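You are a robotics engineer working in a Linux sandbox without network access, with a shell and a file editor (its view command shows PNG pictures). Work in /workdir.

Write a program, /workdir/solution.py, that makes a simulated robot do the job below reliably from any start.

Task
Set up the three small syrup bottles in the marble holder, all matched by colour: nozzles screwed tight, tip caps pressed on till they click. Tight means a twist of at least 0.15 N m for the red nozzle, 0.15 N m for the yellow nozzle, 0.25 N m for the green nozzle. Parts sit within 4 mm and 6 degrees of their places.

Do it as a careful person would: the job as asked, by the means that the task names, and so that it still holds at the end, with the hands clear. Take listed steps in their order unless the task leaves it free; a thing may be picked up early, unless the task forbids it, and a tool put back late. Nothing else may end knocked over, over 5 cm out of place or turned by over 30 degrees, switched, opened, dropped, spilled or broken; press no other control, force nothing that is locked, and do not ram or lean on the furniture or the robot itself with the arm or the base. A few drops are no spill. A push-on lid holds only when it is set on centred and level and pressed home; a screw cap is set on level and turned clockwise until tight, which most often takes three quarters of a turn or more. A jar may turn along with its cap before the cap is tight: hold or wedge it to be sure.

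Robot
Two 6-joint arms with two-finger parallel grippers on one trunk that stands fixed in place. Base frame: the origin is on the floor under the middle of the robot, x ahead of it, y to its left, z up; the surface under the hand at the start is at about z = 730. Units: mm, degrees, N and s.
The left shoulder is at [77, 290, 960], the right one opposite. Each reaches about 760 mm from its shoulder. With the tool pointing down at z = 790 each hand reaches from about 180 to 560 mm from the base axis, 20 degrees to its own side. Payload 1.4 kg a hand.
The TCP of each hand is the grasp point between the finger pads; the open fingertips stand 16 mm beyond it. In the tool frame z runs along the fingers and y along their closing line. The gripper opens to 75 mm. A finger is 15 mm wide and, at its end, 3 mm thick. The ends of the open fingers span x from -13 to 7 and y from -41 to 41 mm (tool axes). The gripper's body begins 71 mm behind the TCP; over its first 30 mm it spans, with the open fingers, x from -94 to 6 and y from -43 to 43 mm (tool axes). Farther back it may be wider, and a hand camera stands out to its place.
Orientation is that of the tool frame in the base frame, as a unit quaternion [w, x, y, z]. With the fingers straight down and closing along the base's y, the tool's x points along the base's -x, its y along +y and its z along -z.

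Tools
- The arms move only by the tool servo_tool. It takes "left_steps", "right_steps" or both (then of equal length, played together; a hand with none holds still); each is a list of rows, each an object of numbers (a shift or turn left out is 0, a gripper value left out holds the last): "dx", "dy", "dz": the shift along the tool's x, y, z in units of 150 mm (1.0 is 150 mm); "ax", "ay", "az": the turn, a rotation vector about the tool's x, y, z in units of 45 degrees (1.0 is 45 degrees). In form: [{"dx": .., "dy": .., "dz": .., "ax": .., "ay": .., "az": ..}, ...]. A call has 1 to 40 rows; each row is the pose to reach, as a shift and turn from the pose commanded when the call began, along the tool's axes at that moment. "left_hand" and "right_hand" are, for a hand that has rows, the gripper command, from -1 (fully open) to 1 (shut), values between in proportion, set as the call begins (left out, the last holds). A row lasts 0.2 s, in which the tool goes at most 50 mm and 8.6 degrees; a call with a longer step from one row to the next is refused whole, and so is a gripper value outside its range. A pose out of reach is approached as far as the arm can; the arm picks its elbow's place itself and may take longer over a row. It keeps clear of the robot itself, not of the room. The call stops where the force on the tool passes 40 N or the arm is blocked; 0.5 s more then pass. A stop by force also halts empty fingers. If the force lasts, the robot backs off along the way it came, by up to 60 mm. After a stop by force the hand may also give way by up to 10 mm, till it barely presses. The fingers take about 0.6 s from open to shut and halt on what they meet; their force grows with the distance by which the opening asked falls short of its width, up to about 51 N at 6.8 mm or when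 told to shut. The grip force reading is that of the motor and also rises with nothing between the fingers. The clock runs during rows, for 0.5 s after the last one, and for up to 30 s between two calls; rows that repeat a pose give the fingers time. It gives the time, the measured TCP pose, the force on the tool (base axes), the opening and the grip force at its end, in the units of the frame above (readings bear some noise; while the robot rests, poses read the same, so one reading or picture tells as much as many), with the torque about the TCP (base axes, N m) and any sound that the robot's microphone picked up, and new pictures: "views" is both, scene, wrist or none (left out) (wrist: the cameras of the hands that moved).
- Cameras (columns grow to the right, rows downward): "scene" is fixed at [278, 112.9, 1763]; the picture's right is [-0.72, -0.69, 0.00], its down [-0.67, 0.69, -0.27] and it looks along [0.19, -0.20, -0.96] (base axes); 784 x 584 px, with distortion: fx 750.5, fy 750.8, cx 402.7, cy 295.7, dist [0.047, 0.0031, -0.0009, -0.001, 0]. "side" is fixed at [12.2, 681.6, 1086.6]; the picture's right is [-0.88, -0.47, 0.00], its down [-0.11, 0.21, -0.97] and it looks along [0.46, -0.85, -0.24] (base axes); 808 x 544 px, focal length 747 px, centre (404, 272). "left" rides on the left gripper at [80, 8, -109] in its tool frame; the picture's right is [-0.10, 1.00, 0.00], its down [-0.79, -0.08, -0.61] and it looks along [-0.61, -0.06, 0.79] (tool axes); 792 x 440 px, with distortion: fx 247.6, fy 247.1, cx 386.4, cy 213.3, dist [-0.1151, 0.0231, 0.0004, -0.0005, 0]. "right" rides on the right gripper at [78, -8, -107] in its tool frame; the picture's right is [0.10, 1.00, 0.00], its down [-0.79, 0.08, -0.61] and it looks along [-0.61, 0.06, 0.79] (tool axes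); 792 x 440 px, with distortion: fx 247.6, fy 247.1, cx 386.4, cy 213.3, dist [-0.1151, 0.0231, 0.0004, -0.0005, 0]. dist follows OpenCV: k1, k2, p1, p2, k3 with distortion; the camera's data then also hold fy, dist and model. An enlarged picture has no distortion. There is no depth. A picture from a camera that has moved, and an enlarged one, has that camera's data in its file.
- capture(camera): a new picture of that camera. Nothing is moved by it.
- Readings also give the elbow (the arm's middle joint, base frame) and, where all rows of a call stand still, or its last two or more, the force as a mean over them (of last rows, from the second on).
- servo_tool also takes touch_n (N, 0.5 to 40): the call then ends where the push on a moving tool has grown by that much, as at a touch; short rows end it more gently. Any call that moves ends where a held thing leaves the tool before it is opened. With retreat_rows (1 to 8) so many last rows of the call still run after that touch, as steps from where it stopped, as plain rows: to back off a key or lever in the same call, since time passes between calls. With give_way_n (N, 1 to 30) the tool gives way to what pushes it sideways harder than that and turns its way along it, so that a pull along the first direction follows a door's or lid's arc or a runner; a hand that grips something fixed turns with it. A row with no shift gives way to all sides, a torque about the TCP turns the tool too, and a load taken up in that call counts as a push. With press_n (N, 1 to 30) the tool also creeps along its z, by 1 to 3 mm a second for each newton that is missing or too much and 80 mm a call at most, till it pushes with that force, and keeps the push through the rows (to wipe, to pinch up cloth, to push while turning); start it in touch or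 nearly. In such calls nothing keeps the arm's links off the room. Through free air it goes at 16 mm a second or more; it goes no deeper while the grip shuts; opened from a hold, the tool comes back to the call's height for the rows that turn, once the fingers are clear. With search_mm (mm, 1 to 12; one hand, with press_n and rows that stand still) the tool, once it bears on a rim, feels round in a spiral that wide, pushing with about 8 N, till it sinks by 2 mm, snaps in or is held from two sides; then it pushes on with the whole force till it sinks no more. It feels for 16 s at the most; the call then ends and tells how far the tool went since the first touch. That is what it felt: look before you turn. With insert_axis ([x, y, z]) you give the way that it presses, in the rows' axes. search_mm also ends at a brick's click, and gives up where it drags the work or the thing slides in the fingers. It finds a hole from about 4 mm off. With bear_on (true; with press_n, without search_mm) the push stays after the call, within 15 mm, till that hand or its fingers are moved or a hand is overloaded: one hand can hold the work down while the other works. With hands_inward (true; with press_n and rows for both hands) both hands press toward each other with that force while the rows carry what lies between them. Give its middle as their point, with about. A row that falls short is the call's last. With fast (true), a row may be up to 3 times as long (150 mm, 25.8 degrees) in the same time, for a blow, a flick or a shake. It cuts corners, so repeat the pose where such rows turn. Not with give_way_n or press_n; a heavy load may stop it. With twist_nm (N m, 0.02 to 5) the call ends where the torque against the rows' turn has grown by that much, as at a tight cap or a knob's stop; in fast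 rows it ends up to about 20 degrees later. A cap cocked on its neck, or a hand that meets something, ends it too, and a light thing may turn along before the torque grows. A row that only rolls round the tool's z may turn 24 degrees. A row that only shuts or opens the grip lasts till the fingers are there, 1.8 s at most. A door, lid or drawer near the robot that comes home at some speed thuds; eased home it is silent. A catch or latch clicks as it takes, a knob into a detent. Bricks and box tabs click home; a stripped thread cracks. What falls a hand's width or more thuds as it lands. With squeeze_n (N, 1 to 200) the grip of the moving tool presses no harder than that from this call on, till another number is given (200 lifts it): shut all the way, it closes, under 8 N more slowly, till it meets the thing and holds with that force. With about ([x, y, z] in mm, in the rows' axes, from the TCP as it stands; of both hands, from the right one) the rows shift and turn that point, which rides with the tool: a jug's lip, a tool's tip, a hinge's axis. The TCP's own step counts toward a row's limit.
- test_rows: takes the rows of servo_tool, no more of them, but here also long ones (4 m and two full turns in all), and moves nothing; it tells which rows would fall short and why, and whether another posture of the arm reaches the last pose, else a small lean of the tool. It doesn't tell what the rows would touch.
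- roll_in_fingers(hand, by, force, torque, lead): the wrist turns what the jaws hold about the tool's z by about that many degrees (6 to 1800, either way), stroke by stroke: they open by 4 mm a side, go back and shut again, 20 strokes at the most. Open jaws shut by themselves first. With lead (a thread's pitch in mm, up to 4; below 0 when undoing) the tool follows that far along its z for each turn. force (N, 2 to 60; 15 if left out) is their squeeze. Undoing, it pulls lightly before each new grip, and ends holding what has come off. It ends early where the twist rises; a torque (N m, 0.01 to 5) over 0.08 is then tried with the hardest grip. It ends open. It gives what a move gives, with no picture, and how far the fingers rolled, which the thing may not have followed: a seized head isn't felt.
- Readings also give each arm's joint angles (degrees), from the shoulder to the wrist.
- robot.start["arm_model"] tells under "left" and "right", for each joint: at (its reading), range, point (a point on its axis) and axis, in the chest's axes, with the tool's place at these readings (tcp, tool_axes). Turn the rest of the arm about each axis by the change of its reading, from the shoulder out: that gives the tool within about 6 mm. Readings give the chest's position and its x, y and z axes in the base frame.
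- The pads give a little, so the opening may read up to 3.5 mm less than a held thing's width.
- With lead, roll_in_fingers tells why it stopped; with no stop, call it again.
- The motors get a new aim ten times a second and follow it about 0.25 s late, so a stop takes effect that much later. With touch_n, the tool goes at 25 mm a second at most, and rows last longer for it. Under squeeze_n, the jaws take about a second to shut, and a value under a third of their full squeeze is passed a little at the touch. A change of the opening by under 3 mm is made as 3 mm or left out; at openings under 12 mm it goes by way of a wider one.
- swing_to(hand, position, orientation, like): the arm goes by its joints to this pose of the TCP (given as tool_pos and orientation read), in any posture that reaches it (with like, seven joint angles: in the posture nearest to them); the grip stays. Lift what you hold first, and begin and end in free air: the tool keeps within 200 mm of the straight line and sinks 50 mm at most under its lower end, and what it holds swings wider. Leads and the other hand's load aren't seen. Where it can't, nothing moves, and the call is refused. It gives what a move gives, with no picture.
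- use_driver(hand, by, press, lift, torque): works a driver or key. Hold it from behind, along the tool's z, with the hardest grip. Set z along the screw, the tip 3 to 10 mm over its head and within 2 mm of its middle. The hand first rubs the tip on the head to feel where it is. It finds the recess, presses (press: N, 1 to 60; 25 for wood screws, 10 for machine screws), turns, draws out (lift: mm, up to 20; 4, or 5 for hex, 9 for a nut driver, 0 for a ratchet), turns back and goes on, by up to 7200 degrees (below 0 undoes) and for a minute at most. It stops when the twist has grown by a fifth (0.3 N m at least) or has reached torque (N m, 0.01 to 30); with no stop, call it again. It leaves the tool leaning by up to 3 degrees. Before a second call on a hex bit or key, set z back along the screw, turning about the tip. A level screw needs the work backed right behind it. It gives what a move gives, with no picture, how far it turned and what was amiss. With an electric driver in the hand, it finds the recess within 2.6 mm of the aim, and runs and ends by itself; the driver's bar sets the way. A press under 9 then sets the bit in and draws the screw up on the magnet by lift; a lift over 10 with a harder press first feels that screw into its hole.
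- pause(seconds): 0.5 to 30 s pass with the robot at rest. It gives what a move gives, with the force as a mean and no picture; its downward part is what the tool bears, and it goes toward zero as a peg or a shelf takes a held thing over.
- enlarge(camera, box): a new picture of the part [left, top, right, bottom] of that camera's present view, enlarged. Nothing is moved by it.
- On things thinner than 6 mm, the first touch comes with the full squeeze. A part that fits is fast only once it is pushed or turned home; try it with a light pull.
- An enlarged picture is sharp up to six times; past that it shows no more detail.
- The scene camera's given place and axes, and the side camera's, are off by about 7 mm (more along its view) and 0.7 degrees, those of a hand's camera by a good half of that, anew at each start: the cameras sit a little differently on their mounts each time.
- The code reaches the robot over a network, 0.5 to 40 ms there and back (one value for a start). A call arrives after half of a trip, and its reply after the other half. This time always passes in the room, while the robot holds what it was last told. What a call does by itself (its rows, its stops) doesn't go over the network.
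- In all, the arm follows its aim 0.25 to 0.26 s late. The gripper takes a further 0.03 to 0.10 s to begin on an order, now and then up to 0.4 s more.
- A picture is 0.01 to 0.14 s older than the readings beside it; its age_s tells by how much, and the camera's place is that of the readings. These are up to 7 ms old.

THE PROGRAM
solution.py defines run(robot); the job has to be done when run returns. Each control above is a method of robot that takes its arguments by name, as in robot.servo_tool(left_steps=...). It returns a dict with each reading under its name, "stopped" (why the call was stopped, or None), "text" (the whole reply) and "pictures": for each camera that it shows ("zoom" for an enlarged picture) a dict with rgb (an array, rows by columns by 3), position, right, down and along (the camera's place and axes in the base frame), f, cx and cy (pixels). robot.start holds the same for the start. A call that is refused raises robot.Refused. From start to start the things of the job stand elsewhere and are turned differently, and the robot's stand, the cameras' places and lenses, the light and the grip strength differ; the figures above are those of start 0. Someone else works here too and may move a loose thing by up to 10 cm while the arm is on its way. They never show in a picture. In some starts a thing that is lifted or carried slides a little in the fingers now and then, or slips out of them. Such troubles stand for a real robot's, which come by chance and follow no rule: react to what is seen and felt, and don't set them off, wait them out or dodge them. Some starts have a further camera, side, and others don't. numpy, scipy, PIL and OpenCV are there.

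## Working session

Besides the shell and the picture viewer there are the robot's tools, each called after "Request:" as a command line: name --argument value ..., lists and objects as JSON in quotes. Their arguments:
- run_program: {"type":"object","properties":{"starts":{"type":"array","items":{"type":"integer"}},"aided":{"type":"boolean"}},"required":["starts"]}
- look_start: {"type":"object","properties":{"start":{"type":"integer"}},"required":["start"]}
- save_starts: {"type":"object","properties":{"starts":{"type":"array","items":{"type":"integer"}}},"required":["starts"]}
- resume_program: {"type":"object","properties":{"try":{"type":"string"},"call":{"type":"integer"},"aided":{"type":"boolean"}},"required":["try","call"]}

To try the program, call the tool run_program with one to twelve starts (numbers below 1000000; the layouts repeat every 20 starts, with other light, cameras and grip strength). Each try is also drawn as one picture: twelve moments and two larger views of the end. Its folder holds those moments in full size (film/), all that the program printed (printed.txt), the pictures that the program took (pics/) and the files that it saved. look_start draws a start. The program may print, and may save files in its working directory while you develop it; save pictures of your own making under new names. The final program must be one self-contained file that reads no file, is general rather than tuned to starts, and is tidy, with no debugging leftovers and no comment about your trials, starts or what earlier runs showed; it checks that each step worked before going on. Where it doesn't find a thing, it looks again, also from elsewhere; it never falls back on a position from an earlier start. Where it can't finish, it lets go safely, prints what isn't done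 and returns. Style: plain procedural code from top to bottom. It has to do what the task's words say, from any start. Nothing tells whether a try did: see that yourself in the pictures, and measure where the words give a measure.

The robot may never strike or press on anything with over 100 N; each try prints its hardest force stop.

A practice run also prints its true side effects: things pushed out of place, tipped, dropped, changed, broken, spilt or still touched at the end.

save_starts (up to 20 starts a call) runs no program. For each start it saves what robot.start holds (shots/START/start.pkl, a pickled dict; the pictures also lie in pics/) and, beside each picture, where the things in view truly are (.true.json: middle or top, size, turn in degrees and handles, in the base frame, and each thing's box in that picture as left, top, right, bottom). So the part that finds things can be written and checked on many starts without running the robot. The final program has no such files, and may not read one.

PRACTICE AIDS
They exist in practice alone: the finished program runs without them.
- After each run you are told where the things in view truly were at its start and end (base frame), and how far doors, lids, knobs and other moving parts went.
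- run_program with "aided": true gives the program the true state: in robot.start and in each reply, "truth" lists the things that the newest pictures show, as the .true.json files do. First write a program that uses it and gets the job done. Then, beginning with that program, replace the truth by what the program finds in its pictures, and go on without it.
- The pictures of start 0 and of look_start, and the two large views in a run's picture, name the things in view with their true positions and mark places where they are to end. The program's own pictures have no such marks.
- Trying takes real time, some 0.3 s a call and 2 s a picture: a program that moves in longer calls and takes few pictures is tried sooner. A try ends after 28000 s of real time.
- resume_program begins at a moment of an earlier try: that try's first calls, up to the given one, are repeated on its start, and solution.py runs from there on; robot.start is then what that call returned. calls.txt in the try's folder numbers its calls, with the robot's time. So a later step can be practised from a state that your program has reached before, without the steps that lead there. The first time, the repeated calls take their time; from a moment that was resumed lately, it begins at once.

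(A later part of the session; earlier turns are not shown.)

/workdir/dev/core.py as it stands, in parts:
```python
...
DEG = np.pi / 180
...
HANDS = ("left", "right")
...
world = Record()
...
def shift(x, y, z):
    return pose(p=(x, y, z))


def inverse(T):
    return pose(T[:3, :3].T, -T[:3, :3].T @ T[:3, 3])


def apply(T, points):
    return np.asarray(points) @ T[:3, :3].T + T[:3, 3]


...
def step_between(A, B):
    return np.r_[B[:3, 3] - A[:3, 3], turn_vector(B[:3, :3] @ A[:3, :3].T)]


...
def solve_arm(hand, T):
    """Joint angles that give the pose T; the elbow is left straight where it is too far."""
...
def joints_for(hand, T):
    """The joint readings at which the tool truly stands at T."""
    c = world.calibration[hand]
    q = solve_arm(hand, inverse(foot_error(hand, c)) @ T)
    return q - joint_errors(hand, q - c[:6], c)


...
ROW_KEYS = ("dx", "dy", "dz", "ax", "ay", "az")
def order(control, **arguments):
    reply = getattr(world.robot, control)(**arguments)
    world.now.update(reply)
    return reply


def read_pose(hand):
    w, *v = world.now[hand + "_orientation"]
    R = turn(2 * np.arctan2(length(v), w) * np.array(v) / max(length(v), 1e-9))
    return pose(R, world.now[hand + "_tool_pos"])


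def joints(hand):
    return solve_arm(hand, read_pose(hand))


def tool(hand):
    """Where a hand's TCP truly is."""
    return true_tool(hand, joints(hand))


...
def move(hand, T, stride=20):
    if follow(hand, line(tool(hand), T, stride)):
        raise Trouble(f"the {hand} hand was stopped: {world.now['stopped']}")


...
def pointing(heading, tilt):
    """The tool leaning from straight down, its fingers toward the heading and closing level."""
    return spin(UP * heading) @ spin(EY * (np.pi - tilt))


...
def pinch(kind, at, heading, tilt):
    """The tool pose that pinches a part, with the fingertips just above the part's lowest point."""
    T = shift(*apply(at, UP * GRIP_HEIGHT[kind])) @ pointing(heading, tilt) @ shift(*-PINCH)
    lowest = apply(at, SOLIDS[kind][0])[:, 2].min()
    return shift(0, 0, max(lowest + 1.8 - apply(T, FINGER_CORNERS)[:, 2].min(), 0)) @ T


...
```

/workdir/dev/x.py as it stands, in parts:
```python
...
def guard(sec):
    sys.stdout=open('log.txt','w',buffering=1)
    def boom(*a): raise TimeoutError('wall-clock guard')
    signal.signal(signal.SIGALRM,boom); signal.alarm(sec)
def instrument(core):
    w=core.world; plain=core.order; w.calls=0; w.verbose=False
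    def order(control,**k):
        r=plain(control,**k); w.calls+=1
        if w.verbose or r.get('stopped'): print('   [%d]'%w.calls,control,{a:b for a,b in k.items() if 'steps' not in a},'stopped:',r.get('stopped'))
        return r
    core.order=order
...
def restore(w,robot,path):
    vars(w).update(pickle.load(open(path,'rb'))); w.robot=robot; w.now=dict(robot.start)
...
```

```bash
cd /workdir; sed -n 1,330p src/b_vis.py
```

```text
# ---------------------------------------------------------------- shapes

# Convex pieces of the round parts as (radius, height) profiles; a cap's hole is at its low end.
PROFILES = {
    "nozzle": [[(19.7, 0), (19.7, 14.2), (18.6, 15.3)], [(8.3, 15.3), (7.0, 25.6)],
               [(3.3, 25.6), (2.2, 38.6)]],
    "cap": [[(7.0, -10), (7.0, 9.6), (6.6, 10)]],
    "bottle": [[(23.5, 0), (23.5, 96), (16.0, 107)], [(16.0, 107), (16.0, 120)]],
}
# The same parts roughly, as cylinders (radius, bottom, top).
CYLINDERS = {"nozzle": [(19.7, 0, 15.3), (8.0, 15.3, 25.6), (3.3, 25.6, 38.6)], "cap": [(7, -10, 10)],
             "bottle": [(23.5, 0, 102), (16, 102, 120)]}
LABEL = [(23.65, 34.8), (23.65, 65.0)]
HOLDER_HALF, HOLDER_HEIGHT, HOLDER_RIM = (115.0, 38.0), 36.0, 34.0
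NECK_TOP, NOZZLE_SEAT, NOZZLE_TIP, CAP_SEAT, WELL_FLOOR, PITCH = 120.0, 107.6, 38.6, 35.6, 6.0, 3.0
WELL_RADIUS, WELLS = 24.3, {"red": -74.0, "yellow": 0.0, "green": 74.0}
# Straight stretches of a finger's outline, as (x, distance out from the pad, z), and their outer side.
FINGER_LINES = [((7.5, 2.9, 10.4), (7.5, 6.3, -8.6), (0, 1, 0)), ((7.5, 9.55, -19.6), (7.5, 15.85, -34.6), (0, 1, 0)),
                ((3.5, 0, 13.85), (-2.5, 0, 13.85), (0, 0, 1)), ((-6.7, 0, 11.1), (-15, 0, 1.9), (-1, 0, 1))]
# Convex pieces of a finger, as (x, thickness, z).
FINGER_PIECES = [[(7, 2.5, 15.5), (-5, 2.5, 15.5), (7, 7, -12), (-27, 7, -12)],
                 [(7, 7, -12), (-27, 7, -12), (7, 23, -48), (-60, 20, -38), (7, 25, -70),
                  (-60, 25, -70)],
                 [(-60, 20, -38), (-94, 23, -52), (-94, 23, -62), (-60, 25, -70)]]
ANGLES = np.arange(48) * np.pi / 24


def circle(radius, z, angles):
    """Points of a level circle, their tangents and their outward directions."""
    c, s = np.cos(angles), np.sin(angles)
    out = np.array([c, s, 0 * c]).T
    return radius * out + z * UP, np.array([-s, c, 0 * c]).T, out


def segment(a, b, outward, spacing):
    a, b = np.array(a, float), np.array(b, float)
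    n = int(length(b - a) / spacing)
    return (a + (b - a) * (np.arange(n)[:, None] + 0.5) / max(n, 1),
            np.tile((b - a) / length(b - a), (n, 1)), np.tile(outward, (n, 1)))


def joined(parts):
    return [np.vstack(column) for column in zip(*parts)]


def revolved(profile):
    return np.vstack([circle(r, z, ANGLES[::2])[0] for r, z in profile])


def box(xs, ys, zs):
    return np.array(list(product(xs, ys, zs)), float)


SOLIDS = {kind: [revolved(profile) for profile in PROFILES[kind]] for kind in PROFILES}
SYRUP = revolved([(23.5, 0), (23.5, 65.0)])
SOLIDS["holder"] = [box(*[(-half, half) for half in HOLDER_HALF], (0, HOLDER_HEIGHT))]


@cache
def finger_solids(gap):
    pieces = [np.array([(x, s * (gap / 2 + k * w), z) for x, w, z in piece for k in (0, 1)])
              for s in (-1, 1) for piece in FINGER_PIECES]
    return pieces + [box((-94, 7), (-45, 45), (-57, -90))]


def flat(points):
    """Points in a camera's frame, projected onto its plane at unit distance."""
    return points[..., :2] / np.maximum(points[..., 2:], 1.0)


def within(corners, xy, margin=0.0):
    hull = cv2.convexHull(np.float32(corners))[:, 0].astype(float)
    edge = np.roll(hull, -1, 0) - hull
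    normal = np.c_[edge[:, 1], -edge[:, 0]] / (np.hypot(*edge.T)[:, None] + 1e-12)
    return (xy @ normal.T - (hull * normal).sum(1)).max(-1) < margin


def is_hidden(pieces, xy, margin):
    hidden = np.zeros(len(xy), bool)
    for piece in pieces if len(xy) else ():
        corners = flat(piece)
        if (corners.min(0) - margin < xy.max(0)).all() and (corners.max(0) + margin > xy.min(0)).all():
            hidden |= within(corners, xy, margin)
    return hidden


def silhouette(profile, eye, band=False):
    """The outline of a round piece seen from eye; of a band, that of its outer face."""
    distance, heading = np.hypot(eye[0], eye[1]), np.arctan2(eye[1], eye[0])
    corners = np.array([(0, profile[0][1])] + profile + [(0, profile[-1][1])], float)
    run = np.diff(corners, axis=0)
    normal = np.c_[run[:, 1], -run[:, 0]] / np.hypot(*run.T)[:, None]
    facing = (normal[:, :1] * (distance * np.cos(ANGLES) - corners[:-1, :1])
              + normal[:, 1:] * (eye[2] - corners[:-1, 1:]) > 0)
    parts = []
    for k in range(1, len(corners) - 1):
        keep = facing[1] if band else facing[k - 1] != facing[k]
        keep = keep & (np.arange(len(ANGLES)) % max(1, int(10 / corners[k, 0])) == 0)
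        points, tangents, out = circle(*corners[k], ANGLES[keep] + heading)
        mean = normal[k - 1] + normal[k]
        parts.append((points, tangents, UP * mean[1] + out * mean[0] * (not band)))
    for k in range(1, len(corners) - 2):
        cosine = (corners[k, 0] - normal[k, 1] * (eye[2] - corners[k, 1]) / normal[k, 0]) / distance
        for sign in (-1, 1) if abs(cosine) < 1 else ():
            out = turn(UP * (heading + sign * np.arccos(cosine))) @ EX
            ends = [r * out + z * UP for r, z in corners[k:k + 2]]
            parts.append(segment(*ends, normal[k, 0] * out + normal[k, 1] * UP, 2.0))
    return joined(parts)


def contour(thing, seen_as):
    """Points, tangents and outward directions of the edges that a thing shows to a camera."""
    eye = inverse(seen_as)[:3, 3]
    if thing.kind == "fingers":
        half = EY * thing.look.gap / 2
        return joined([segment((a + half) * m, (b + half) * m, out * m, 1.0) for a, b, out in FINGER_LINES
                       for m in np.array([[1, 1, 1], [1, -1, 1]])])
    if thing.kind == "holder":
        x, y = HOLDER_HALF
        parts = [segment((8 - x, s * y, HOLDER_RIM), (x - 8, s * y, HOLDER_RIM), s * EY, 8) for s in (-1, 1)]
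        parts += [segment((s * x, 8 - y, HOLDER_RIM), (s * x, y - 8, HOLDER_RIM), s * EX, 6) for s in (-1, 1)]
        points, tangents, out = circle(WELL_RADIUS, HOLDER_RIM, ANGLES[::2])
        return joined(parts + [(points + EX * at, tangents, -out) for at in WELLS.values()])
    if thing.kind == "bottle":
        return silhouette(LABEL, eye, band=True)
    parts = []
    for k, profile in enumerate(PROFILES[thing.kind]):
        part = silhouette(profile, eye)
        others = [apply(seen_as, solid) for j, solid in enumerate(SOLIDS[thing.kind]) if j != k]
        keep = ~is_hidden(others, flat(apply(seen_as, part[0])), 0.8 / length(eye))
        parts.append([column[keep] for column in part])
    return joined(parts)


# ---------------------------------------------------------------- pictures

HUES = {"red": (1, 0), "green": (-1, 0), "yellow": (0, -1)}
EDGE_INSET = 0.2
# How far a part may be from where it is thought to be, along and about the axes of its pose's frame.
STANDING_SD = np.array([40, 40, 0.3, 0.002, 0.002, 1e-4])
LYING_SD = np.array([40, 40, 0.3, 0.002, 0.002, 1.0])
HELD_SD = np.array([2.0, 0.3, 2.0, 0.005, 0.1, 0.005])
MOUNTED_SD = np.array([40, 40, 1.0, 0.002, 0.002, 1e-4])
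FIXED_SD = np.full(6, 1e-4)
HAND_SD = np.r_[np.full(3, 0.7), np.full(3, 0.12 * DEG)]


def given_pose(picture):
    u, _, v = np.linalg.svd(np.array([picture["right"], picture["down"], picture["along"]]).T)
    return pose(u @ v, picture["position"])


def make_look(hand, picture):
    """A picture of a hand's camera, in colours relative to the table's wood, and where it was taken."""
    look = Record(hand=hand, gap=gap_of(hand), slack=np.zeros(6),
                  q=solve_arm(hand, given_pose(picture) @ inverse(world.mount[hand])),
                  f=np.array([picture["f"], picture.get("fy", picture["f"])]),
                  centre=np.array([picture["cx"], picture["cy"]]) - 0.5,
                  distortion=picture.get("dist", np.zeros(5)),
                  rgb=cv2.GaussianBlur(picture["rgb"].astype(np.float32), (0, 0), 0.7))
    place_camera(look)
    if hand not in world.wood:
        pixels, inside = locate(look, box(np.arange(330, 600, 6), np.arange(-220, 220, 6), [TABLE]))
        world.wood[hand] = np.median(sample(look.rgb, pixels[inside]), 0)
    look.rgb /= world.wood[hand]
    return look


def place_camera(look):
    look.tool = nudged(true_tool(look.hand, look.q), look.slack)
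    look.eye = look.tool @ true_mount(look.hand)
    look.view = inverse(look.eye)
    return look.eye


def to_pixels(look, xy):
    k1, k2, p1, p2, k3 = look.distortion
    x, y = xy[..., 0], xy[..., 1]
    r2 = x * x + y * y
    gain = 1 + r2 * (k1 + r2 * (k2 + r2 * k3))
    return look.centre + look.f * np.stack([x * gain + 2 * p1 * x * y + p2 * (r2 + 2 * x * x),
                                            y * gain + p1 * (r2 + 2 * y * y) + 2 * p2 * x * y], -1)


def in_frame(look, pixels):
    return ((pixels > 0) & (pixels < np.array(look.rgb.shape[1::-1]) - 1)).all(-1)


def locate(look, points):
    """The pixels of points in the base frame, and which of them lie in the picture."""
    seen = apply(look.view, points)
    pixels = to_pixels(look, flat(seen))
    return pixels, in_frame(look, pixels) & (seen[..., 2] > 20)


def rays_through(look, pixels):
    xy = (pixels - look.centre) / look.f
    for _ in range(10):
        xy = xy + (pixels - to_pixels(look, xy)) / look.f
    return np.c_[xy, np.ones(len(xy))]


def ground_points(eye, rays, height):
    """Where a camera's rays come down to a height above the table."""
    rays = rays @ eye[:3, :3].T
    return eye[:2, 3] + rays[:, :2] * (TABLE + height - eye[2, 3]) / np.minimum(rays[:, 2:], -1e-3)


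def sample(image, pixels):
    grid = np.clip(pixels, -1e4, 1e4).astype(np.float32)
    if grid.size == 0:
        return np.zeros(grid.shape[:-1] + image.shape[2:], np.float32)
    if grid.ndim == 2:
        return sample(image, grid[None])[0]
    return cv2.remap(image, grid, None, cv2.INTER_LINEAR, borderMode=cv2.BORDER_REPLICATE)


def chroma(rgb):
    """How much redder and how much bluer than the table's wood, whatever the brightness."""
    logs = np.log(rgb + 0.07)
    return np.stack([logs[..., 0] - logs[..., 1], logs[..., 2] - logs[..., 1]], -1)


def is_coloured(rgb, colour):
    red, blue = np.moveaxis(chroma(rgb), -1, 0)
    if colour == "red":
        return (red > 0.25) & (blue > -0.3)
    if colour == "green":
        return (red < -0.36) & (blue < -0.35 * red)
    return (blue < -0.24) & (abs(red) < 0.12 - 0.3 * blue)


def is_wood(rgb):
    red, blue = np.moveaxis(chroma(rgb), -1, 0)
    return (abs(red) < 0.13) & (abs(blue + 0.6 * red) < 0.13) & (rgb[..., 1] > 0.4)


def likeness(rgb, thing):
    """A measure that falls where a line across a thing's edge leaves the thing."""
    if thing.kind == "fingers":
        return -0.5 * np.log(rgb[..., :2].mean(-1) + 0.07)
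    if thing.kind == "holder":
        return np.log(rgb[..., 2] + 0.07)
    strength = np.tanh(chroma(rgb) @ HUES[thing.colour] / 1.2)
    return strength - (thing.kind == "bottle") * 0.3 * np.log(rgb.mean(-1) + 0.07) * (strength > 0.15)


def is_lying(at):
    return abs(at[2, 2]) < 0.95


def new_thing(kind, colour, at, hand=None, sd=None):
    """A part; its pose is in the base frame, or relative to the hand or to the part that bears it."""
    if sd is None:
        sd = LYING_SD if kind == "holder" or is_lying(at) else STANDING_SD
    return Record(kind=kind, colour=colour, at=at, hand=hand, bearer=None, sd=sd, fit=0.0, shown=0)


def name_of(thing):
    return thing.kind if thing.colour is None else f"{thing.colour} {thing.kind}"


def root_of(thing):
    return thing if thing.bearer is None else root_of(thing.bearer)


def stack_of(thing):
    """A part and all the parts that are fixed to it."""
    return [thing] + [other for other in world.things.values() if other.bearer is thing]


def place_of(thing, looks=()):
    """A thing's pose in the base frame."""
    if thing.bearer is not None:
        return place_of(thing.bearer, looks) @ thing.at
    if thing.hand is None:
        return thing.at
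    own = [look.tool for look in looks if look.hand == thing.hand]
    return (own[0] if own else tool(thing.hand)) @ thing.at


def distance_to(thing, points):
    """How far points in the base frame lie outside a thing."""
    local = apply(inverse(place_of(thing)), points)
    if thing.kind == "holder":
        excess = [abs(local - UP * HOLDER_HEIGHT / 2) - (*HOLDER_HALF, HOLDER_HEIGHT / 2)]
    else:
        radius = np.hypot(local[..., 0], local[..., 1])
        excess = [np.stack([radius - r, abs(local[..., 2] - (low + high) / 2) - (high - low) / 2], -1)
                  for r, low, high in CYLINDERS[thing.kind]]
    return np.min([np.linalg.norm(np.maximum(e, 0), axis=-1) + np.minimum(e.max(-1), 0) for e in excess], 0)


def blockers(look, thing, looks=()):
    """The corners, in a camera's frame, of the pieces that may hide a thing from it."""
    if thing.kind == "fingers":
        return []
    T = place_of(thing, looks)
    bodies = [(look.tool, finger_solids(round(look.gap)))]
    mate = other_hand(look.hand)
    if length((tool(mate) - T)[:3, 3]) < 150:
        bodies.append((tool(mate), finger_solids(round(gap_of(mate)))))
    for other in world.things.values():
        at = place_of(other, looks)
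        nearer = length((at - look.eye)[:3, 3]) < length((T - look.eye)[:3, 3])
        if name_of(other) != name_of(thing) and (nearer or thing.kind == "holder"):
            bodies.append((at, SOLIDS[other.kind]))
    pieces = [apply(look.view @ at, solid) for at, solids in bodies for solid in solids]
    return [piece for piece in pieces if piece[:, 2].min() > 5]


def find_edges(look, thing, seen_as, reach, pieces):
    """Looks for a thing's edges up to reach (mm) to either side of where they are expected."""
    points, tangents, outward = contour(thing, seen_as)
    R, f = seen_as[:3, :3], look.f[0]
    seen = apply(seen_as, points)
    xy = flat(seen)
    along = flat(seen + 0.01 * tangents @ R.T) - xy
    normal = np.c_[along[:, 1], -along[:, 0]] / (np.hypot(*along.T)[:, None] + 1e-15)
    normal *= np.sign(((flat(seen + 0.01 * outward @ R.T) - xy) * normal).sum(1))[:, None]
    scale = f / max(length(seen_as[:3, 3]), 60)
    span = max(reach * scale, 2.5)
    step = max(0.6, span / 14)
    width = max(2, round(max(2.0, 0.45 * scale) / step))
    half = int(span / step) + width + 1
    offsets = np.arange(-half, half + 1) * step / f
    pixels = to_pixels(look, xy[:, None] + offsets[:, None] * normal[:, None])
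    shown = (seen[:, 2] > 25) & (np.hypot(*xy.T) < 1.9) & in_frame(look, pixels).all(1)
    shown &= ~is_hidden(pieces, xy, 0.02)
    points, xy, normal, rgb = points[shown], xy[shown], normal[shown], sample(look.rgb, pixels[shown])
```

```bash
cd /workdir; sed -n 330,620p src/b_vis.py
```

```text
    points, xy, normal, rgb = points[shown], xy[shown], normal[shown], sample(look.rgb, pixels[shown])
    rows, spots = np.arange(len(xy)), np.arange(width + 1, 2 * half - width)
    sums = np.c_[np.zeros(len(xy)), np.cumsum(likeness(rgb, thing), 1)]
    inner = (sums[:, spots] - sums[:, spots - width]) / width
    drop = inner - (sums[:, spots + width + 1] - sums[:, spots + 1]) / width
    best = (drop * (1 - 0.4 * ((spots - half) * step / span) ** 2)).argmax(1)
    found = (drop[rows, best] > 0.07) & (best > 0) & (best < len(spots) - 1)
    if thing.kind != "holder":
        found &= inner[rows, best] > 0.12
    across = rgb[rows[:, None], spots[best][:, None] + np.arange(-width - 1, width + 2)]
    contrast = across[:, :1] - across[:, -1:]
    share = ((across - across[:, -1:]) * contrast).sum(2) / ((contrast ** 2).sum(2) + 1e-9)
    edge = offsets[spots[best]] + ((np.clip(share, 0, 1).sum(1) - width - 1.5) * step + EDGE_INSET) / f
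    return Record(points=points[found], normal=normal[found], shown=len(xy), scale=scale,
                  level=((xy * normal).sum(1) + edge)[found])


def adjust(looks, things, reaches, loose=(), hands=()):
    """Fits the things' poses, the places of the loose looks and the hands' calibrations to edges.

    Each thing's fit becomes the share of its edges in view that lie where they should.
    """
    starts = [thing.at for thing in things]
    priors = [CALIBRATION_SD] * len(hands) + [HAND_SD] * len(loose) + [thing.sd for thing in things]
    sd, cuts = np.concatenate(priors), np.cumsum([len(prior) for prior in priors])[:-1]
    x = np.concatenate([world.calibration[hand] for hand in hands] + [look.slack for look in loose]
                       + [np.zeros(6)] * len(things))

    def poses(values):
        parts = np.split(values.copy(), cuts)
        world.calibration.update(zip(hands, parts))
        for look, slack in zip(loose, parts[len(hands):]):
            look.slack = slack
            place_camera(look)
        for thing, start, step in zip(things, starts, parts[-len(things):]):
            thing.at = nudged(start, step)
        return np.array([look.eye for look in looks] + [place_of(thing, looks) for thing in things])

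    back = np.linalg.inv(poses(x))
    moves = np.array([(poses(x + step) @ back - np.eye(4)) / step.sum() for step in np.diag(sd * 1e-5)])
    slopes = moves[:, :, (0, 1, 2, 2, 0, 1), (3, 3, 3, 1, 2, 0)].transpose(1, 2, 0)
    for reach in reaches:
        bodies, pairs = poses(x), []
        for (i, look), (j, thing) in product(enumerate(looks), enumerate(things, len(looks))):
            if thing.kind != "fingers" or thing.look is look:
                pairs.append((i, j, find_edges(look, thing, look.view @ bodies[j], reach,
                                               blockers(look, thing, looks))))
        for _ in range(3):
            bodies = poses(x)
            weight, pull = np.diag(sd ** -2), -x / sd ** 2
            for i, j, edges in pairs:
                points, look = apply(bodies[j], edges.points), looks[i]
                seen = apply(look.view, points)
                edges.miss = ((flat(seen) * edges.normal).sum(1) - edges.level) * look.f[0]
                slope = np.c_[edges.normal, -(edges.normal * flat(seen)).sum(1)] / seen[:, 2:]
                slope = look.f[0] * slope @ look.view[:3, :3]
                jacobian, chain = np.c_[slope, np.cross(points, slope)], slopes[j] - slopes[i]
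                spread = max(0.35, reach * edges.scale / 6)
                trust = 0.3 * min(1, edges.scale) / (spread ** 2 + edges.miss ** 2)
                weight += chain.T @ (jacobian.T * trust @ jacobian) @ chain
                pull -= chain.T @ (jacobian.T @ (trust * edges.miss))
            x = x + np.linalg.solve(weight, pull)
    poses(x)
    for j, thing in enumerate(things, len(looks)):
        own = [edges for _, k, edges in pairs if k == j]
        hits = sum((abs(edges.miss) < 0.55 + 0.25 * edges.scale).sum() for edges in own)
        thing.shown = sum(edges.shown for edges in own)
        thing.fit = hits / max(thing.shown, 20)


# ---------------------------------------------------------------- finding the parts

# The height of a part's patch of colour, and the least and the greatest area of it.
PATCHES = {"bottle": (42, 250, 9000), "nozzle": (9, 600, 3200), "cap": (7, 70, 750)}
CHART_X, CHART_Y = np.arange(120, 900, 5.0), np.arange(-650, 650, 5.0)


def colour_patches(look, colour, wood_share=0.15):
    """The rays round each patch of a colour that has at least this share of wood about it."""
    mask = cv2.morphologyEx(np.uint8(is_coloured(look.rgb, colour)), cv2.MORPH_CLOSE, np.ones((3, 3)))
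    patches = []
    for outline in cv2.findContours(mask, cv2.RETR_EXTERNAL, cv2.CHAIN_APPROX_NONE)[0]:
        out = outline[:, 0] - outline[:, 0].mean(0)
        around = outline[:, 0] + out * (0.2 + 3 / (np.hypot(*out.T)[:, None] + 1e-6))
        if len(outline) >= 10 and is_wood(sample(look.rgb, around)).mean() >= wood_share:
            patches.append(rays_through(look, cv2.convexHull(outline)[:, 0]))
    return patches


def likely_places(look, patches, kind):
    """The middles of the patches that have about the size of a part and lie on the bench."""
    height, least, most = PATCHES[kind]
    moments = [cv2.moments(np.float32(ground_points(look.eye, rays, height))) for rays in patches]
    places = [np.array([m["m10"], m["m01"]]) / m["m00"] for m in moments if least < m["m00"] < most]
    return [p for p in places if 130 < p[0] < 830 and abs(p[1]) < 580]


def agree_roughly(looks):
    """Finds calibrations under which the patches of colour fall together on the table."""
    spots = []
    for (i, look), (c, colour) in product(enumerate(looks), enumerate(COLOURS)):
        patches = colour_patches(look, colour, 0.55)
        for k, kind in enumerate(("cap", "nozzle")):
            for x, y in likely_places(look, patches, kind):
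                spots.append((i, 2 * c + k, *apply(look.view, (x, y, TABLE + 8))))
    spots = np.array(spots).reshape(-1, 5)
    origin, sort = spots[:, 0], spots[:, 1]

    def gaps(hands, x):
        """The offsets between like spots of different looks; x is in standard deviations."""
        world.calibration.update(zip(hands, x.reshape(len(hands), -1) * CALIBRATION_SD))
        own = [i for i, look in enumerate(looks) if look.hand in hands]
        points = np.vstack([ground_points(place_camera(looks[i]), spots[origin == i, 2:], 8) for i in own])
        a, b = origin[np.isin(origin, own)], sort[np.isin(origin, own)]
        first, second = np.nonzero((a[:, None] < a) & (b[:, None] == b))
        return points[first] - points[second]

    def closeness(offsets, spread):
        return np.exp(-(offsets ** 2).sum(1) / (2 * spread ** 2))

    def refine(hands, x, spreads):
        for spread in spreads:
            offsets = gaps(hands, x)
            slope = np.stack([(gaps(hands, x + step) - offsets).ravel() * 1e3 for step in np.eye(len(x)) * 1e-3])
            for _ in range(4):
                trust = slope * np.repeat(closeness(offsets, spread), 2) / spread ** 2
                step = np.linalg.solve(trust @ slope.T + np.eye(len(x)), -trust @ offsets.ravel() - x)
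                x, offsets = x + step, offsets + (step @ slope).reshape(-1, 2)
        return closeness(gaps(hands, x), 6).sum() - 0.2 * x @ x, x

    trials = np.zeros((9 ** 3, len(CALIBRATION_SD)))
    trials[:, 3:6] = box(*[np.linspace(-2.6, 2.6, 9)] * 3)
    found = []
    for hand in HANDS:
        best = sorted(trials, key=lambda x: 0.3 * x @ x - closeness(gaps([hand], x), 18).sum())[:5]
        found.append(max((refine([hand], x, (20, 12, 7)) for x in best), key=lambda result: result[0])[1])
    refine(HANDS, np.concatenate(found), (30, 18, 10, 6, 4))


def cover(look, thing):
    """How much of a thing's outline is filled with its colour, less the colour around it."""
    seen_as = look.view @ place_of(thing, [look])
    body = apply(seen_as, SYRUP if thing.kind == "bottle" else SOLIDS[thing.kind][0])
    if body[:, 2].min() < 25:
        return None
    corners, rim = flat(body), 3 / length(seen_as[:3, 3])
    xy = np.stack(np.meshgrid(*np.linspace(corners.min(0) - 3 * rim, corners.max(0) + 3 * rim, 20).T), -1)
    xy = xy.reshape(-1, 2)
    pixels = to_pixels(look, xy)
    shown = in_frame(look, pixels) & (np.hypot(*xy.T) < 1.9) & ~is_hidden(blockers(look, thing, [look]), xy, 0.02)
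    inside, around = within(corners, xy), ~within(corners, xy, rim)
    if (shown & inside).sum() < 0.6 * inside.sum() or not (shown & around).any():
        return None
    coloured = is_coloured(sample(look.rgb, pixels), thing.colour)
    return coloured[shown & inside].mean() - 2 * coloured[shown & around].mean()


def mean_cover(looks, thing):
    covers = [c for c in (cover(look, thing) for look in looks) if c is not None]
    return sum(max(c, 0) for c in covers) / (len(covers) + 0.3)


def resting_poses(kind, x, y):
    if kind != "cap":
        return [shift(x, y, TABLE)]
    return [shift(x, y, TABLE + 10)] + [shift(x, y, TABLE + 7) @ spin(UP * heading) @ spin(EY * np.pi / 2)
                                        for heading in ANGLES[:24:4]]


def detect(looks, kind, colour):
    """The part of this kind and colour that best explains the pictures, or None."""
    places = []
    for look in looks:
        for p in likely_places(look, colour_patches(look, colour), kind):
            if all(length(p - known) > 5 for known in places):
                places.append(p)
    guesses = [[new_thing(kind, colour, at) for at in resting_poses(kind, *p)] for p in places]
    best, best_score = None, 0.25
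    for options in sorted(guesses, key=lambda options: -mean_cover(looks, options[0]))[:3]:
        for thing in options[:1] + sorted(options[1:], key=lambda option: -mean_cover(looks, option))[:2]:
            adjust(looks, [thing], (4, 2, 1.5) if kind == "cap" else (8, 4, 2, 1.5))
            score = thing.fit * np.sqrt(mean_cover(looks, thing))
            if score > best_score:
                best, best_score = thing, score
        if best_score > 0.6:
            break
    return best


def detect_holder(looks):
    """The holder is the best match of a pale bar with three darker wells, seen from above."""
    cell = 4.0
    grid = np.stack(np.meshgrid(np.arange(200, 850, cell), np.arange(-400, 450, cell),
                                [TABLE + HOLDER_RIM], indexing="ij"), -1)[:, :, 0]
    total, count = np.zeros(grid.shape[:2]), np.full(grid.shape[:2], 0.01)
    for look in looks:
        pixels, inside = locate(look, grid)
        pale = np.log(sample(look.rgb, pixels)[..., 2] + 0.07)
        total, count = total + np.clip(pale, -0.1, 0.6) * inside, count + inside
    paleness, best = np.float32(total / count), (0, None)
    offsets = np.stack(np.meshgrid(*[np.arange(-34, 35) * cell] * 2, indexing="ij"), -1)
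    for heading in np.arange(0, 180, 4) * DEG:
        local = offsets @ turn(UP * heading)[:2, :2]
        beyond = (abs(local) - HOLDER_HALF).max(-1)
        wells = np.min([np.hypot(local[..., 0] - x, local[..., 1]) for x in WELLS.values()], 0) < WELL_RADIUS
        top, around = (beyond < 0) & ~wells, (beyond > 2) & (beyond < 16)
        pattern = top / top.sum() - 0.5 * wells / wells.sum() - 0.5 * around / around.sum()
        match = cv2.filter2D(paleness, -1, np.float32(pattern))
        x, y, _ = grid[np.unravel_index(match.argmax(), match.shape)]
        if match.max() > best[0]:
            best = match.max(), pose(turn(UP * heading), (x, y, TABLE))
    if best[1] is None:
        return None
    holder = new_thing("holder", None, best[1])
    adjust(looks, [holder], (8, 4, 2, 2))
    return holder if holder.fit > 0.25 else None


def label_evidence(looks, holder):
    """Above zero where the holder's colour labels are on the side that its pose puts them."""
    evidence = 0.0
    for look, sign, (colour, x) in product(looks, (1, -1), WELLS.items()):
        eye = apply(inverse(holder.at), look.eye[:3, 3])
        spots = box(sign * (x + np.arange(-22, 23, 4)), [-sign * HOLDER_HALF[1]], (11, 15, 19, 23))
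        slant = -sign * (eye[1] - spots[0, 1]) / length(eye - spots.mean(0))
        points = apply(holder.at, spots)
        pixels, shown = locate(look, points)
        shown &= ~is_hidden(blockers(look, holder, looks), flat(apply(look.view, points)), 0.02)
        if slant > 0.12 and shown.any():
            coloured = is_coloured(sample(look.rgb, pixels[shown]), colour)
            evidence += sign * slant * shown.mean() * (coloured.mean() - 0.2)
    return evidence


def hole_evidence(looks, cap):
    """Above zero where a cap's hole is at the end that its pose puts it."""
    evidence, T = 0.0, place_of(cap, looks)
    for look, sign in product(looks, (1, -1)):
        eye = apply(inverse(T), look.eye[:3, 3])
        slant = (-sign * eye[2] - 10) / length(eye)
        points = apply(T, np.vstack([circle(r, -10 * sign, ANGLES[::4])[0] for r in (1.8, 5.5)]))
        pixels, shown = locate(look, points)
        shown &= ~is_hidden(blockers(look, cap, looks), flat(apply(look.view, points)), 0.0)
        hole_size = 8 * slant * look.f[0] / length(eye)
        if slant > 0.15 and hole_size > 2 and shown[:12].sum() > 5 and shown[12:].sum() > 3:
            light = np.log(sample(look.rgb, pixels).max(1) + 0.05)
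            darker = np.median(light[12:][shown[12:]]) - np.median(light[:12][shown[:12]])
            evidence += sign * min(hole_size / 8, 2) ** 2 * np.clip(darker / 0.12 - 1, -1, 1)
    return evidence


def make_sense_of(sights, finger_looks):
    """Calibrates both arms from the pictures, and finds all the parts in them."""
    world.things = {}
    agree_roughly(sights)
    fingers = [new_thing("fingers", None, np.eye(4), look.hand, FIXED_SD) for look in finger_looks]
    for thing, look in zip(fingers, finger_looks):
        thing.look = look
    for wanted, reaches in ((PARTS[:4], (8, 5, 3, 2, 1.5)), (PARTS, (3, 1.5)), (PARTS, (1.5,))):
        for kind, colour in wanted:
            if (kind, colour) not in world.things or world.things[kind, colour].fit < 0.6:
                thing = detect_holder(sights) if kind == "holder" else detect(sights, kind, colour)
                if thing:
                    world.things[kind, colour] = thing
        adjust(sights + finger_looks, list(world.things.values()) + fingers, reaches,
               sights + finger_looks, HANDS)


def chart_table(sights):
    """Guesses the height of all that is no part of the job from where the table isn't bare."""
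    spots = np.stack(np.meshgrid(CHART_X, CHART_Y, [TABLE], indexing="ij"), -1)[:, :, 0]
    bare = np.zeros(spots.shape[:2], bool)
    for look in sights:
        mat = (chroma(look.rgb)[..., 0] < -0.18) & (look.rgb[..., 1] > 0.6)
        pixels, inside = locate(look, spots)
        bare |= inside & (sample(cv2.erode(np.float32(is_wood(look.rgb) | mat), np.ones((3, 3))), pixels) > 0.9)
    bare = cv2.medianBlur(np.uint8(bare), 5) > 0
    for thing in world.things.values():
        bare |= distance_to(thing, spots) < 22
    taken = ~bare & ((np.cumsum(bare, 0) > 0) | (CHART_X[:, None] > 340))
    inset = 5 * cv2.distanceTransform(np.uint8(taken), cv2.DIST_L2, 3)
    world.bare, world.chart = bare, np.minimum(3 * inset + 30 * taken, np.where(CHART_X < 540, 110, 330)[:, None])
```

```bash
cd /workdir/runs/014_start2; python -c "
import cv2,numpy as np
a=[cv2.imread('pics/%s.png'%n) for n in ('190_right','191_zoom','194_right','195_zoom')]
a=[cv2.resize(x,(640,356)) for x in a]
cv2.imwrite('/workdir/dev/v.png',np.vstack([np.hstack(a[:2]),np.hstack(a[2:])]))"
```

```text
(no output)
```

View /workdir/dev/v.png

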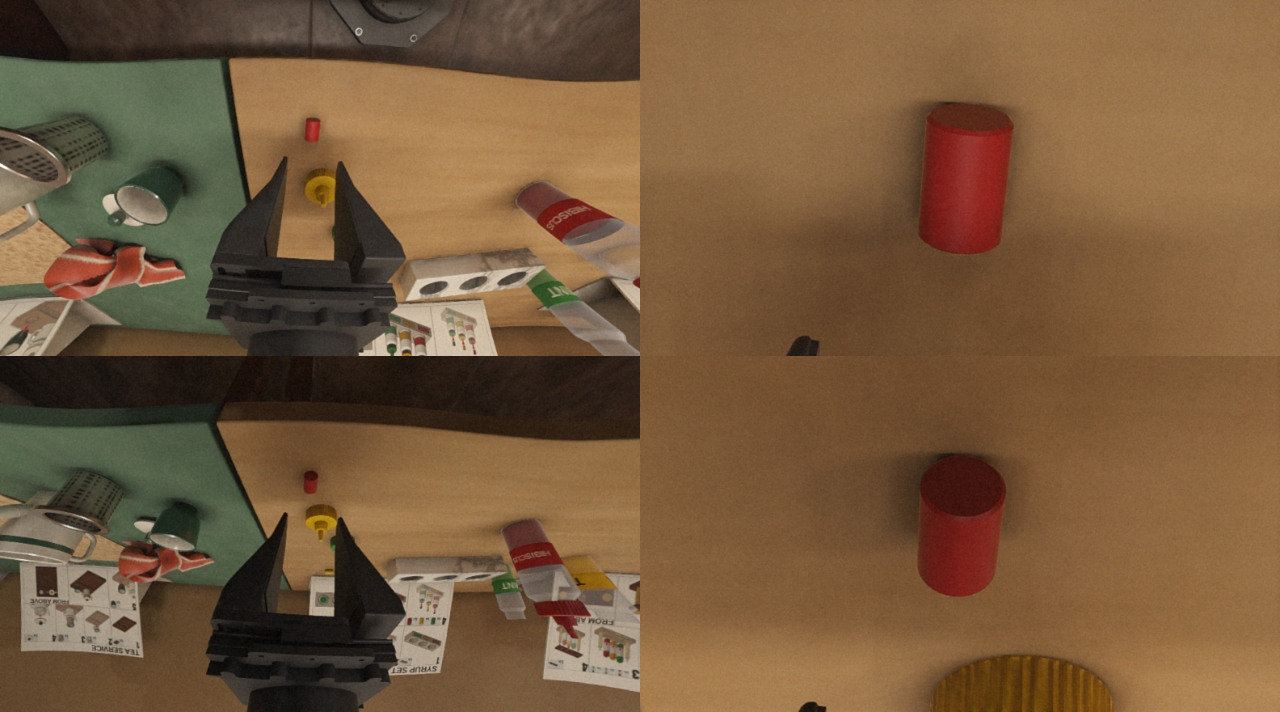

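View /workdir/runs/014_start2/film.png

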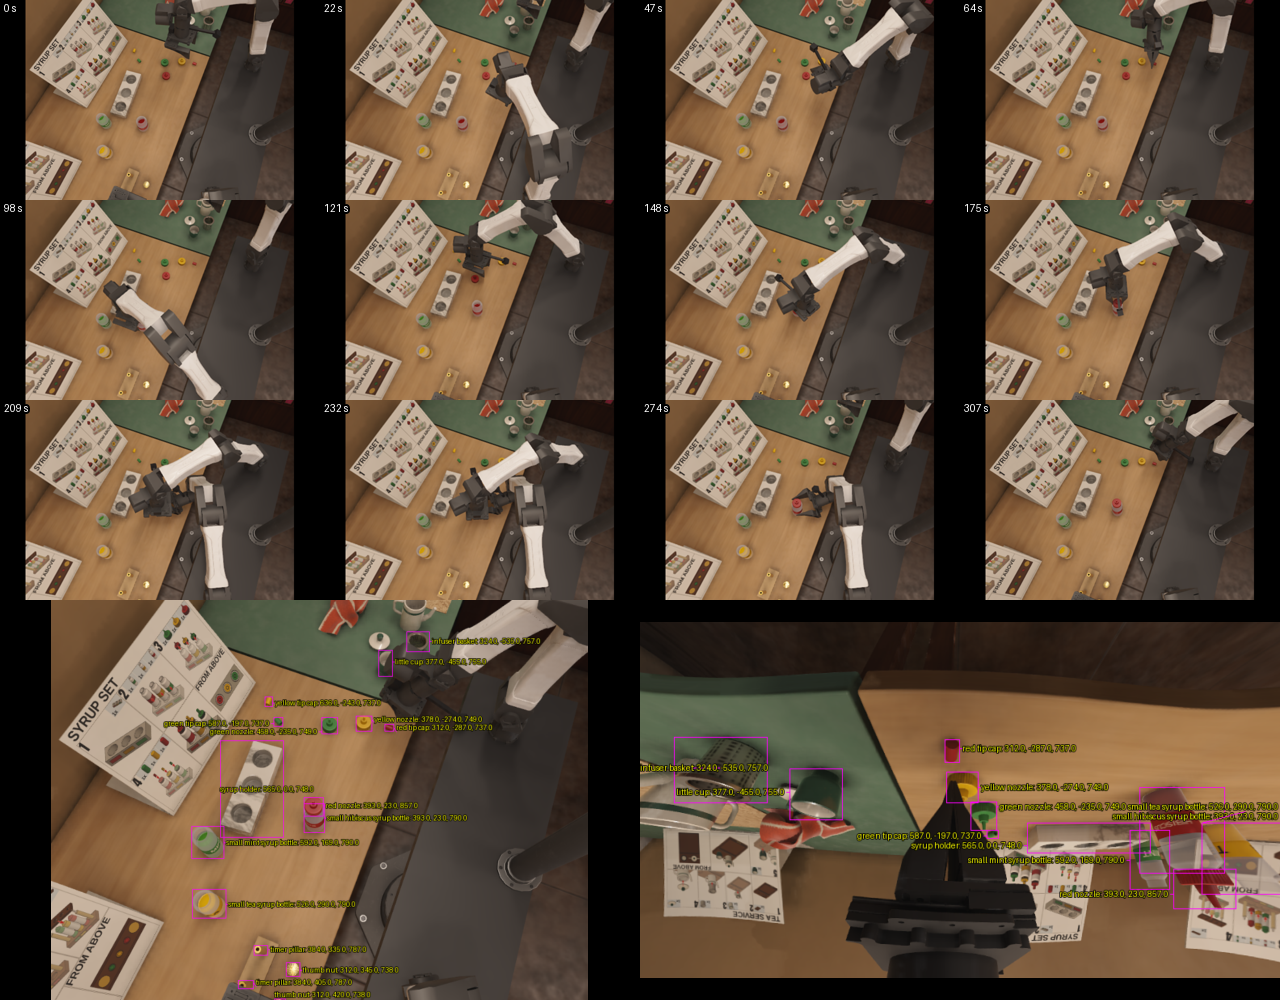

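```bash
cd /workdir; cat > solution.py <<'E'
import sys; sys.path.insert(0,'/workdir/dev')
from x import *
import core; instrument(core)
from core import *
def run(robot):
    guard(300); restore(world,robot,'/workdir/runs/014_start2/c2.pkl'); world.calls=166
    world.aim={h:read_pose(h) for h in HANDS}
    cap=world.things['cap','red']; cap.at[:3,3]=(301.9,-286.1,735.8)
    T=pinch('cap',cap.at,-5*DEG,25*DEG)
    print(joints('right')/DEG, joints_for('right',T)/DEG, world.calibration['right'][:6]/DEG)
    move('right',T@shift(0,0,-14)); print(world.now['text']); print(tool('right')[:3,3],T[:3,3])
    move('right',T); print(world.now['text']); print(tool('right')[:3,3],T[:3,3])
    print(order('test_rows',right_steps=[{'dz':0.1},{'dz':0.2},{'dz':0.3}])['text'])
    print([ (j['range']) for j in robot.start.get('arm_model',{}).get('right',{}).get('joints',[])])
E
```

```text
(no output)
```

Request:
resume_program --try "014_start2" --call 166 --aided true

```text
start 2: the program ran to its end; ended at 303 s after 3 calls; force stops 0; side effects: none; picture: runs/015_start2/film.png
truly, at the start (base frame, mm): syrup holder middle [565.0, 0.0, 748.0], turned 95.0 degrees; small hibiscus syrup bottle middle [426.0, 118.0, 790.0], turned 60.0 degrees; small tea syrup bottle middle [526.0, 290.0, 790.0], turned -151.0 degrees; small mint syrup bottle middle [592.0, 169.0, 790.0], turned 98.0 degrees; red nozzle middle [423.0, -166.0, 749.0], turned 61.0 degrees; red tip cap middle [312.0, -287.0, 737.0], turned 177.0 degrees; yellow nozzle middle [378.0, -274.0, 749.0], turned -163.0 degrees; yellow tip cap middle [636.0, -243.0, 737.0], turned -83.0 degrees; green nozzle middle [458.0, -235.0, 749.0], turned -47.0 degrees; green tip cap middle [587.0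, -197.0, 737.0], turned -28.0 degrees; timer pillar middle [384.0, 405.0, 787.0], turned -90.0 degrees; timer pillar middle [384.0, 335.0, 787.0], turned -90.0 degrees; thumb nut middle [312.0, 420.0, 738.0], turned -90.0 degrees; thumb nut middle [312.0, 345.0, 738.0], turned -90.0 degrees; peg board middle [384.0, 370.0, 747.0], turned -90.0 degrees; little cup middle [377.0, -455.0, 755.0], turned -90.0 degrees
truly, at the end (base frame, mm): syrup holder middle [565.0, 0.0, 748.0], turned 95.0 degrees; small hibiscus syrup bottle middle [393.0, 23.0, 790.0], turned -26.0 degrees; small tea syrup bottle middle [526.0, 290.0, 790.0], turned -151.0 degrees; small mint syrup bottle middle [592.0, 169.0, 790.0], turned 98.0 degrees; red nozzle middle [393.0, 23.0, 857.0], turned -62.0 degrees; red tip cap middle [312.0, -287.0, 737.0], turned 177.0 degrees; yellow nozzle middle [378.0, -274.0, 749.0], turned -163.0 degrees; yellow tip cap middle [636.0, -243.0, 737.0], turned -83.0 degrees; green nozzle middle [458.0, -235.0, 749.0], turned -47.0 degrees; green tip cap middle [587.0, -197.0, 737.0], turned -28.0 degrees; little cup middle [377.0, -455.0, 755.0], turned -90.0 degrees; timer pillar middle [384.0, 405.0, 787.0], turned -90.0 degrees; thumb nut middle [312.0, 420.0, 738.0], turned -90.0 degrees; timer pillar middle [384.0, 335.0, 787.0], turned -90.0 degrees; thumb nut middle [312.0, 345.0, 738.0], turned -90.0 degrees; infuser basket middle [324.0, -535.0, 757.0], turned -90.0 degrees
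```

```bash
cd /workdir; cat runs/015*/log.txt | cut -c1-400
```

```text
[  5.66  -9.18 157.89   3.93  94.07  10.93] [  4.8   11.86 158.4  -17.79  94.19  10.41] [-0.18  0.38  0.57  2.46 -0.42 -1.56]
t: 302.5
left_tool_pos: [280.3, 452.1, 966.4]
left_orientation: [0.017, 0.0, 1.0, 0.016]
left_wrist_force: [-0.5, 0.6, 0.4]
left_ft_torque: [0.01, 0.02, -0.02]
left_finger_gap: 75.0
left_gripper_force: 0.0
left_joint angles: [-29.6, 4.7, 0.0, 102.5, 70.1, 90.6, -29.6]
left_elbow: [95.9, 320.9, 1223.0]
right_tool_pos: [287.8, -280.9, 809.1]
right_orientation: [0.239, 0.053, 0.97, 0.0]
right_wrist_force: [-0.3, 0.3, 0.3]
right_ft_torque: [0.01, 0.0, 0.03]
right_finger_gap: 37.8
right_gripper_force: 0.1
right_joint angles: [5.7, -9.2, 0.0, 157.9, 4.0, 94.1, 10.9]
right_elbow: [37.8, -302.1, 1221.1]
right hand out of reach, approached as far as the arm can: row 1 (row 1: the arm would meet the robot's body; short by 15.0 mm and 0.0 degrees)
right joints allow a turn about the tool's z of: [110.0, -140.0]
chest position: [0.1, 0.1, 959.9]
chest axes: [[1.0, 0.0, 0.0], [0.0, 1.0, 0.0], [0.0, 0.0, 1.0]]
[ 279.92 -283.15  800.53] [ 299.22 -285.87  746.32]
t: 303.2
left_tool_pos: [280.3, 452.1, 966.4]
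left_orientation: [0.017, 0.0, 1.0, 0.016]
left_wrist_force: [0.6, -0.2, 0.2]
left_ft_torque: [0.01, 0.04, -0.01]
left_finger_gap: 75.0
left_gripper_force: 0.0
left_joint angles: [-29.6, 4.7, 0.0, 102.5, 70.1, 90.6, -29.6]
left_elbow: [95.9, 320.9, 1223.0]
right_tool_pos: [287.8, -280.9, 809.1]
right_orientation: [0.239, 0.053, 0.97, 0.0]
right_wrist_force: [0.8, -0.1, 0.8]
right_ft_torque: [-0.01, -0.02, 0.02]
right_finger_gap: 37.8
right_gripper_force: 0.0
right_joint angles: [5.7, -9.2, 0.0, 157.9, 4.0, 94.1, 10.9]
right_elbow: [37.8, -302.1, 1221.1]
right hand out of reach, approached as far as the arm can: row 1 (row 1: the arm would meet the robot's body; short by 20.0 mm and 0.0 degrees)
right joints allow a turn about the tool's z of: [110.0, -140.0]
chest position: [0.1, 0.1, 959.9]
chest axes: [[1.0, 0.0, 0.0], [0.0, 1.0, 0.0], [0.0, 0.0, 1.0]]
[ 279.92 -283.15  800.53] [ 299.22 -285.87  746.32]
right hand would fall short: row 1, 2, 3 (row 1: the arm would meet the robot's body; short by 15.0 mm and 0.0 degrees; no clear posture reaches the last pose from here; it does with the tool turned by [-13.0, 2.0, -7.0] degrees about the base axes)
[]
```

```bash
cd /workdir; for k in 0 1 2 4; do echo == $k; ls -l --time-style=+%T runs/014_start$k | awk '{print $6,$7}' | tr '\n' ' '; echo; done; ls -l --time-style=+%T runs/014_start2/pics | awk 'NR%14==2{print $6,$7}' | tr '\n' ' '
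```

```text
== 0
  22:56:32 c0.pkl 00:00:00 calls.txt 22:58:12 film 00:00:00 film.png 22:57:34 log.txt 22:57:16 pics 22:57:34 printed.txt 22:54:24 solution.py 
== 1
  22:56:35 c0.pkl 00:00:00 calls.txt 22:59:46 film 00:00:00 film.png 22:59:32 log.txt 22:59:32 pics 22:59:32 printed.txt 22:54:24 solution.py 
== 2
  22:56:29 c0.pkl 22:59:33 c1.pkl 23:03:05 c2.pkl 00:00:00 calls.txt 23:04:10 film 00:00:00 film.png 23:03:46 log.txt 23:03:40 pics 23:03:46 printed.txt 22:54:24 solution.py 
== 4
  22:56:29 c0.pkl 00:00:00 calls.txt 22:58:49 film 00:00:00 film.png 22:58:24 log.txt 22:57:04 pics 22:58:24 printed.txt 22:54:25 solution.py 
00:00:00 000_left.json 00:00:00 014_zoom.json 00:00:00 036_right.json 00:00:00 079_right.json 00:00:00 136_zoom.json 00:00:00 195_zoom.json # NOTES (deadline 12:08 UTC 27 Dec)
```

```bash
cd /workdir; cat > solution.py <<'E'
import sys; sys.path.insert(0,'/workdir/dev')
from x import *
import re
import core; instrument(core)
from core import *
def rows(hand,poses):
    back=inverse(world.aim[hand])
    return [dict(zip(ROW_KEYS,map(float,np.r_[s[:3]/150,s[3:]/(45*DEG)]))) for s in [step_between(np.eye(4),back@T) for T in poses]]
def run(robot):
    guard(900); restore(world,robot,'/workdir/runs/014_start2/c2.pkl'); world.calls=166
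    world.aim={h:read_pose(h) for h in HANDS}
    move('right',shift(60,0,40)@tool('right'))
    out=[]
    for tilt in (0,25,45):
      for z in (760,800,860):
        line_=[]
        for y in (-420,-360,-300,-240,-180,-120,-60,0):
            head=np.arctan2(y+300,300)*0.6
            xs=np.arange(420,140,-7.)[:40]
            P=[shift(x,y,z)@pointing(head,tilt*DEG) for x in xs]
            t=order('test_rows',right_steps=rows('right',P))['text']
            m=re.search(r'\(row (\d+): ([^;]*)',t)
            if m:
                k=int(m.group(1))-1; cam=apply(P[k],(89,-8,-118)); q=solve_arm('right',P[k])/DEG
                line_.append('y%d:%s cam%s el%.0f'%(y,'BODY' if 'body' in m.group(2) else m.group(2)[:14],cam.round().astype(int).tolist(),q[2])); out.append((P[k],m.group(2)))
            else: line_.append('y%d:ok'%y)
        print('tilt',tilt,'z',z,' | '.join(line_))
    pickle.dump(out,open('body.pkl','wb'))
E
```

```text
(no output)
```

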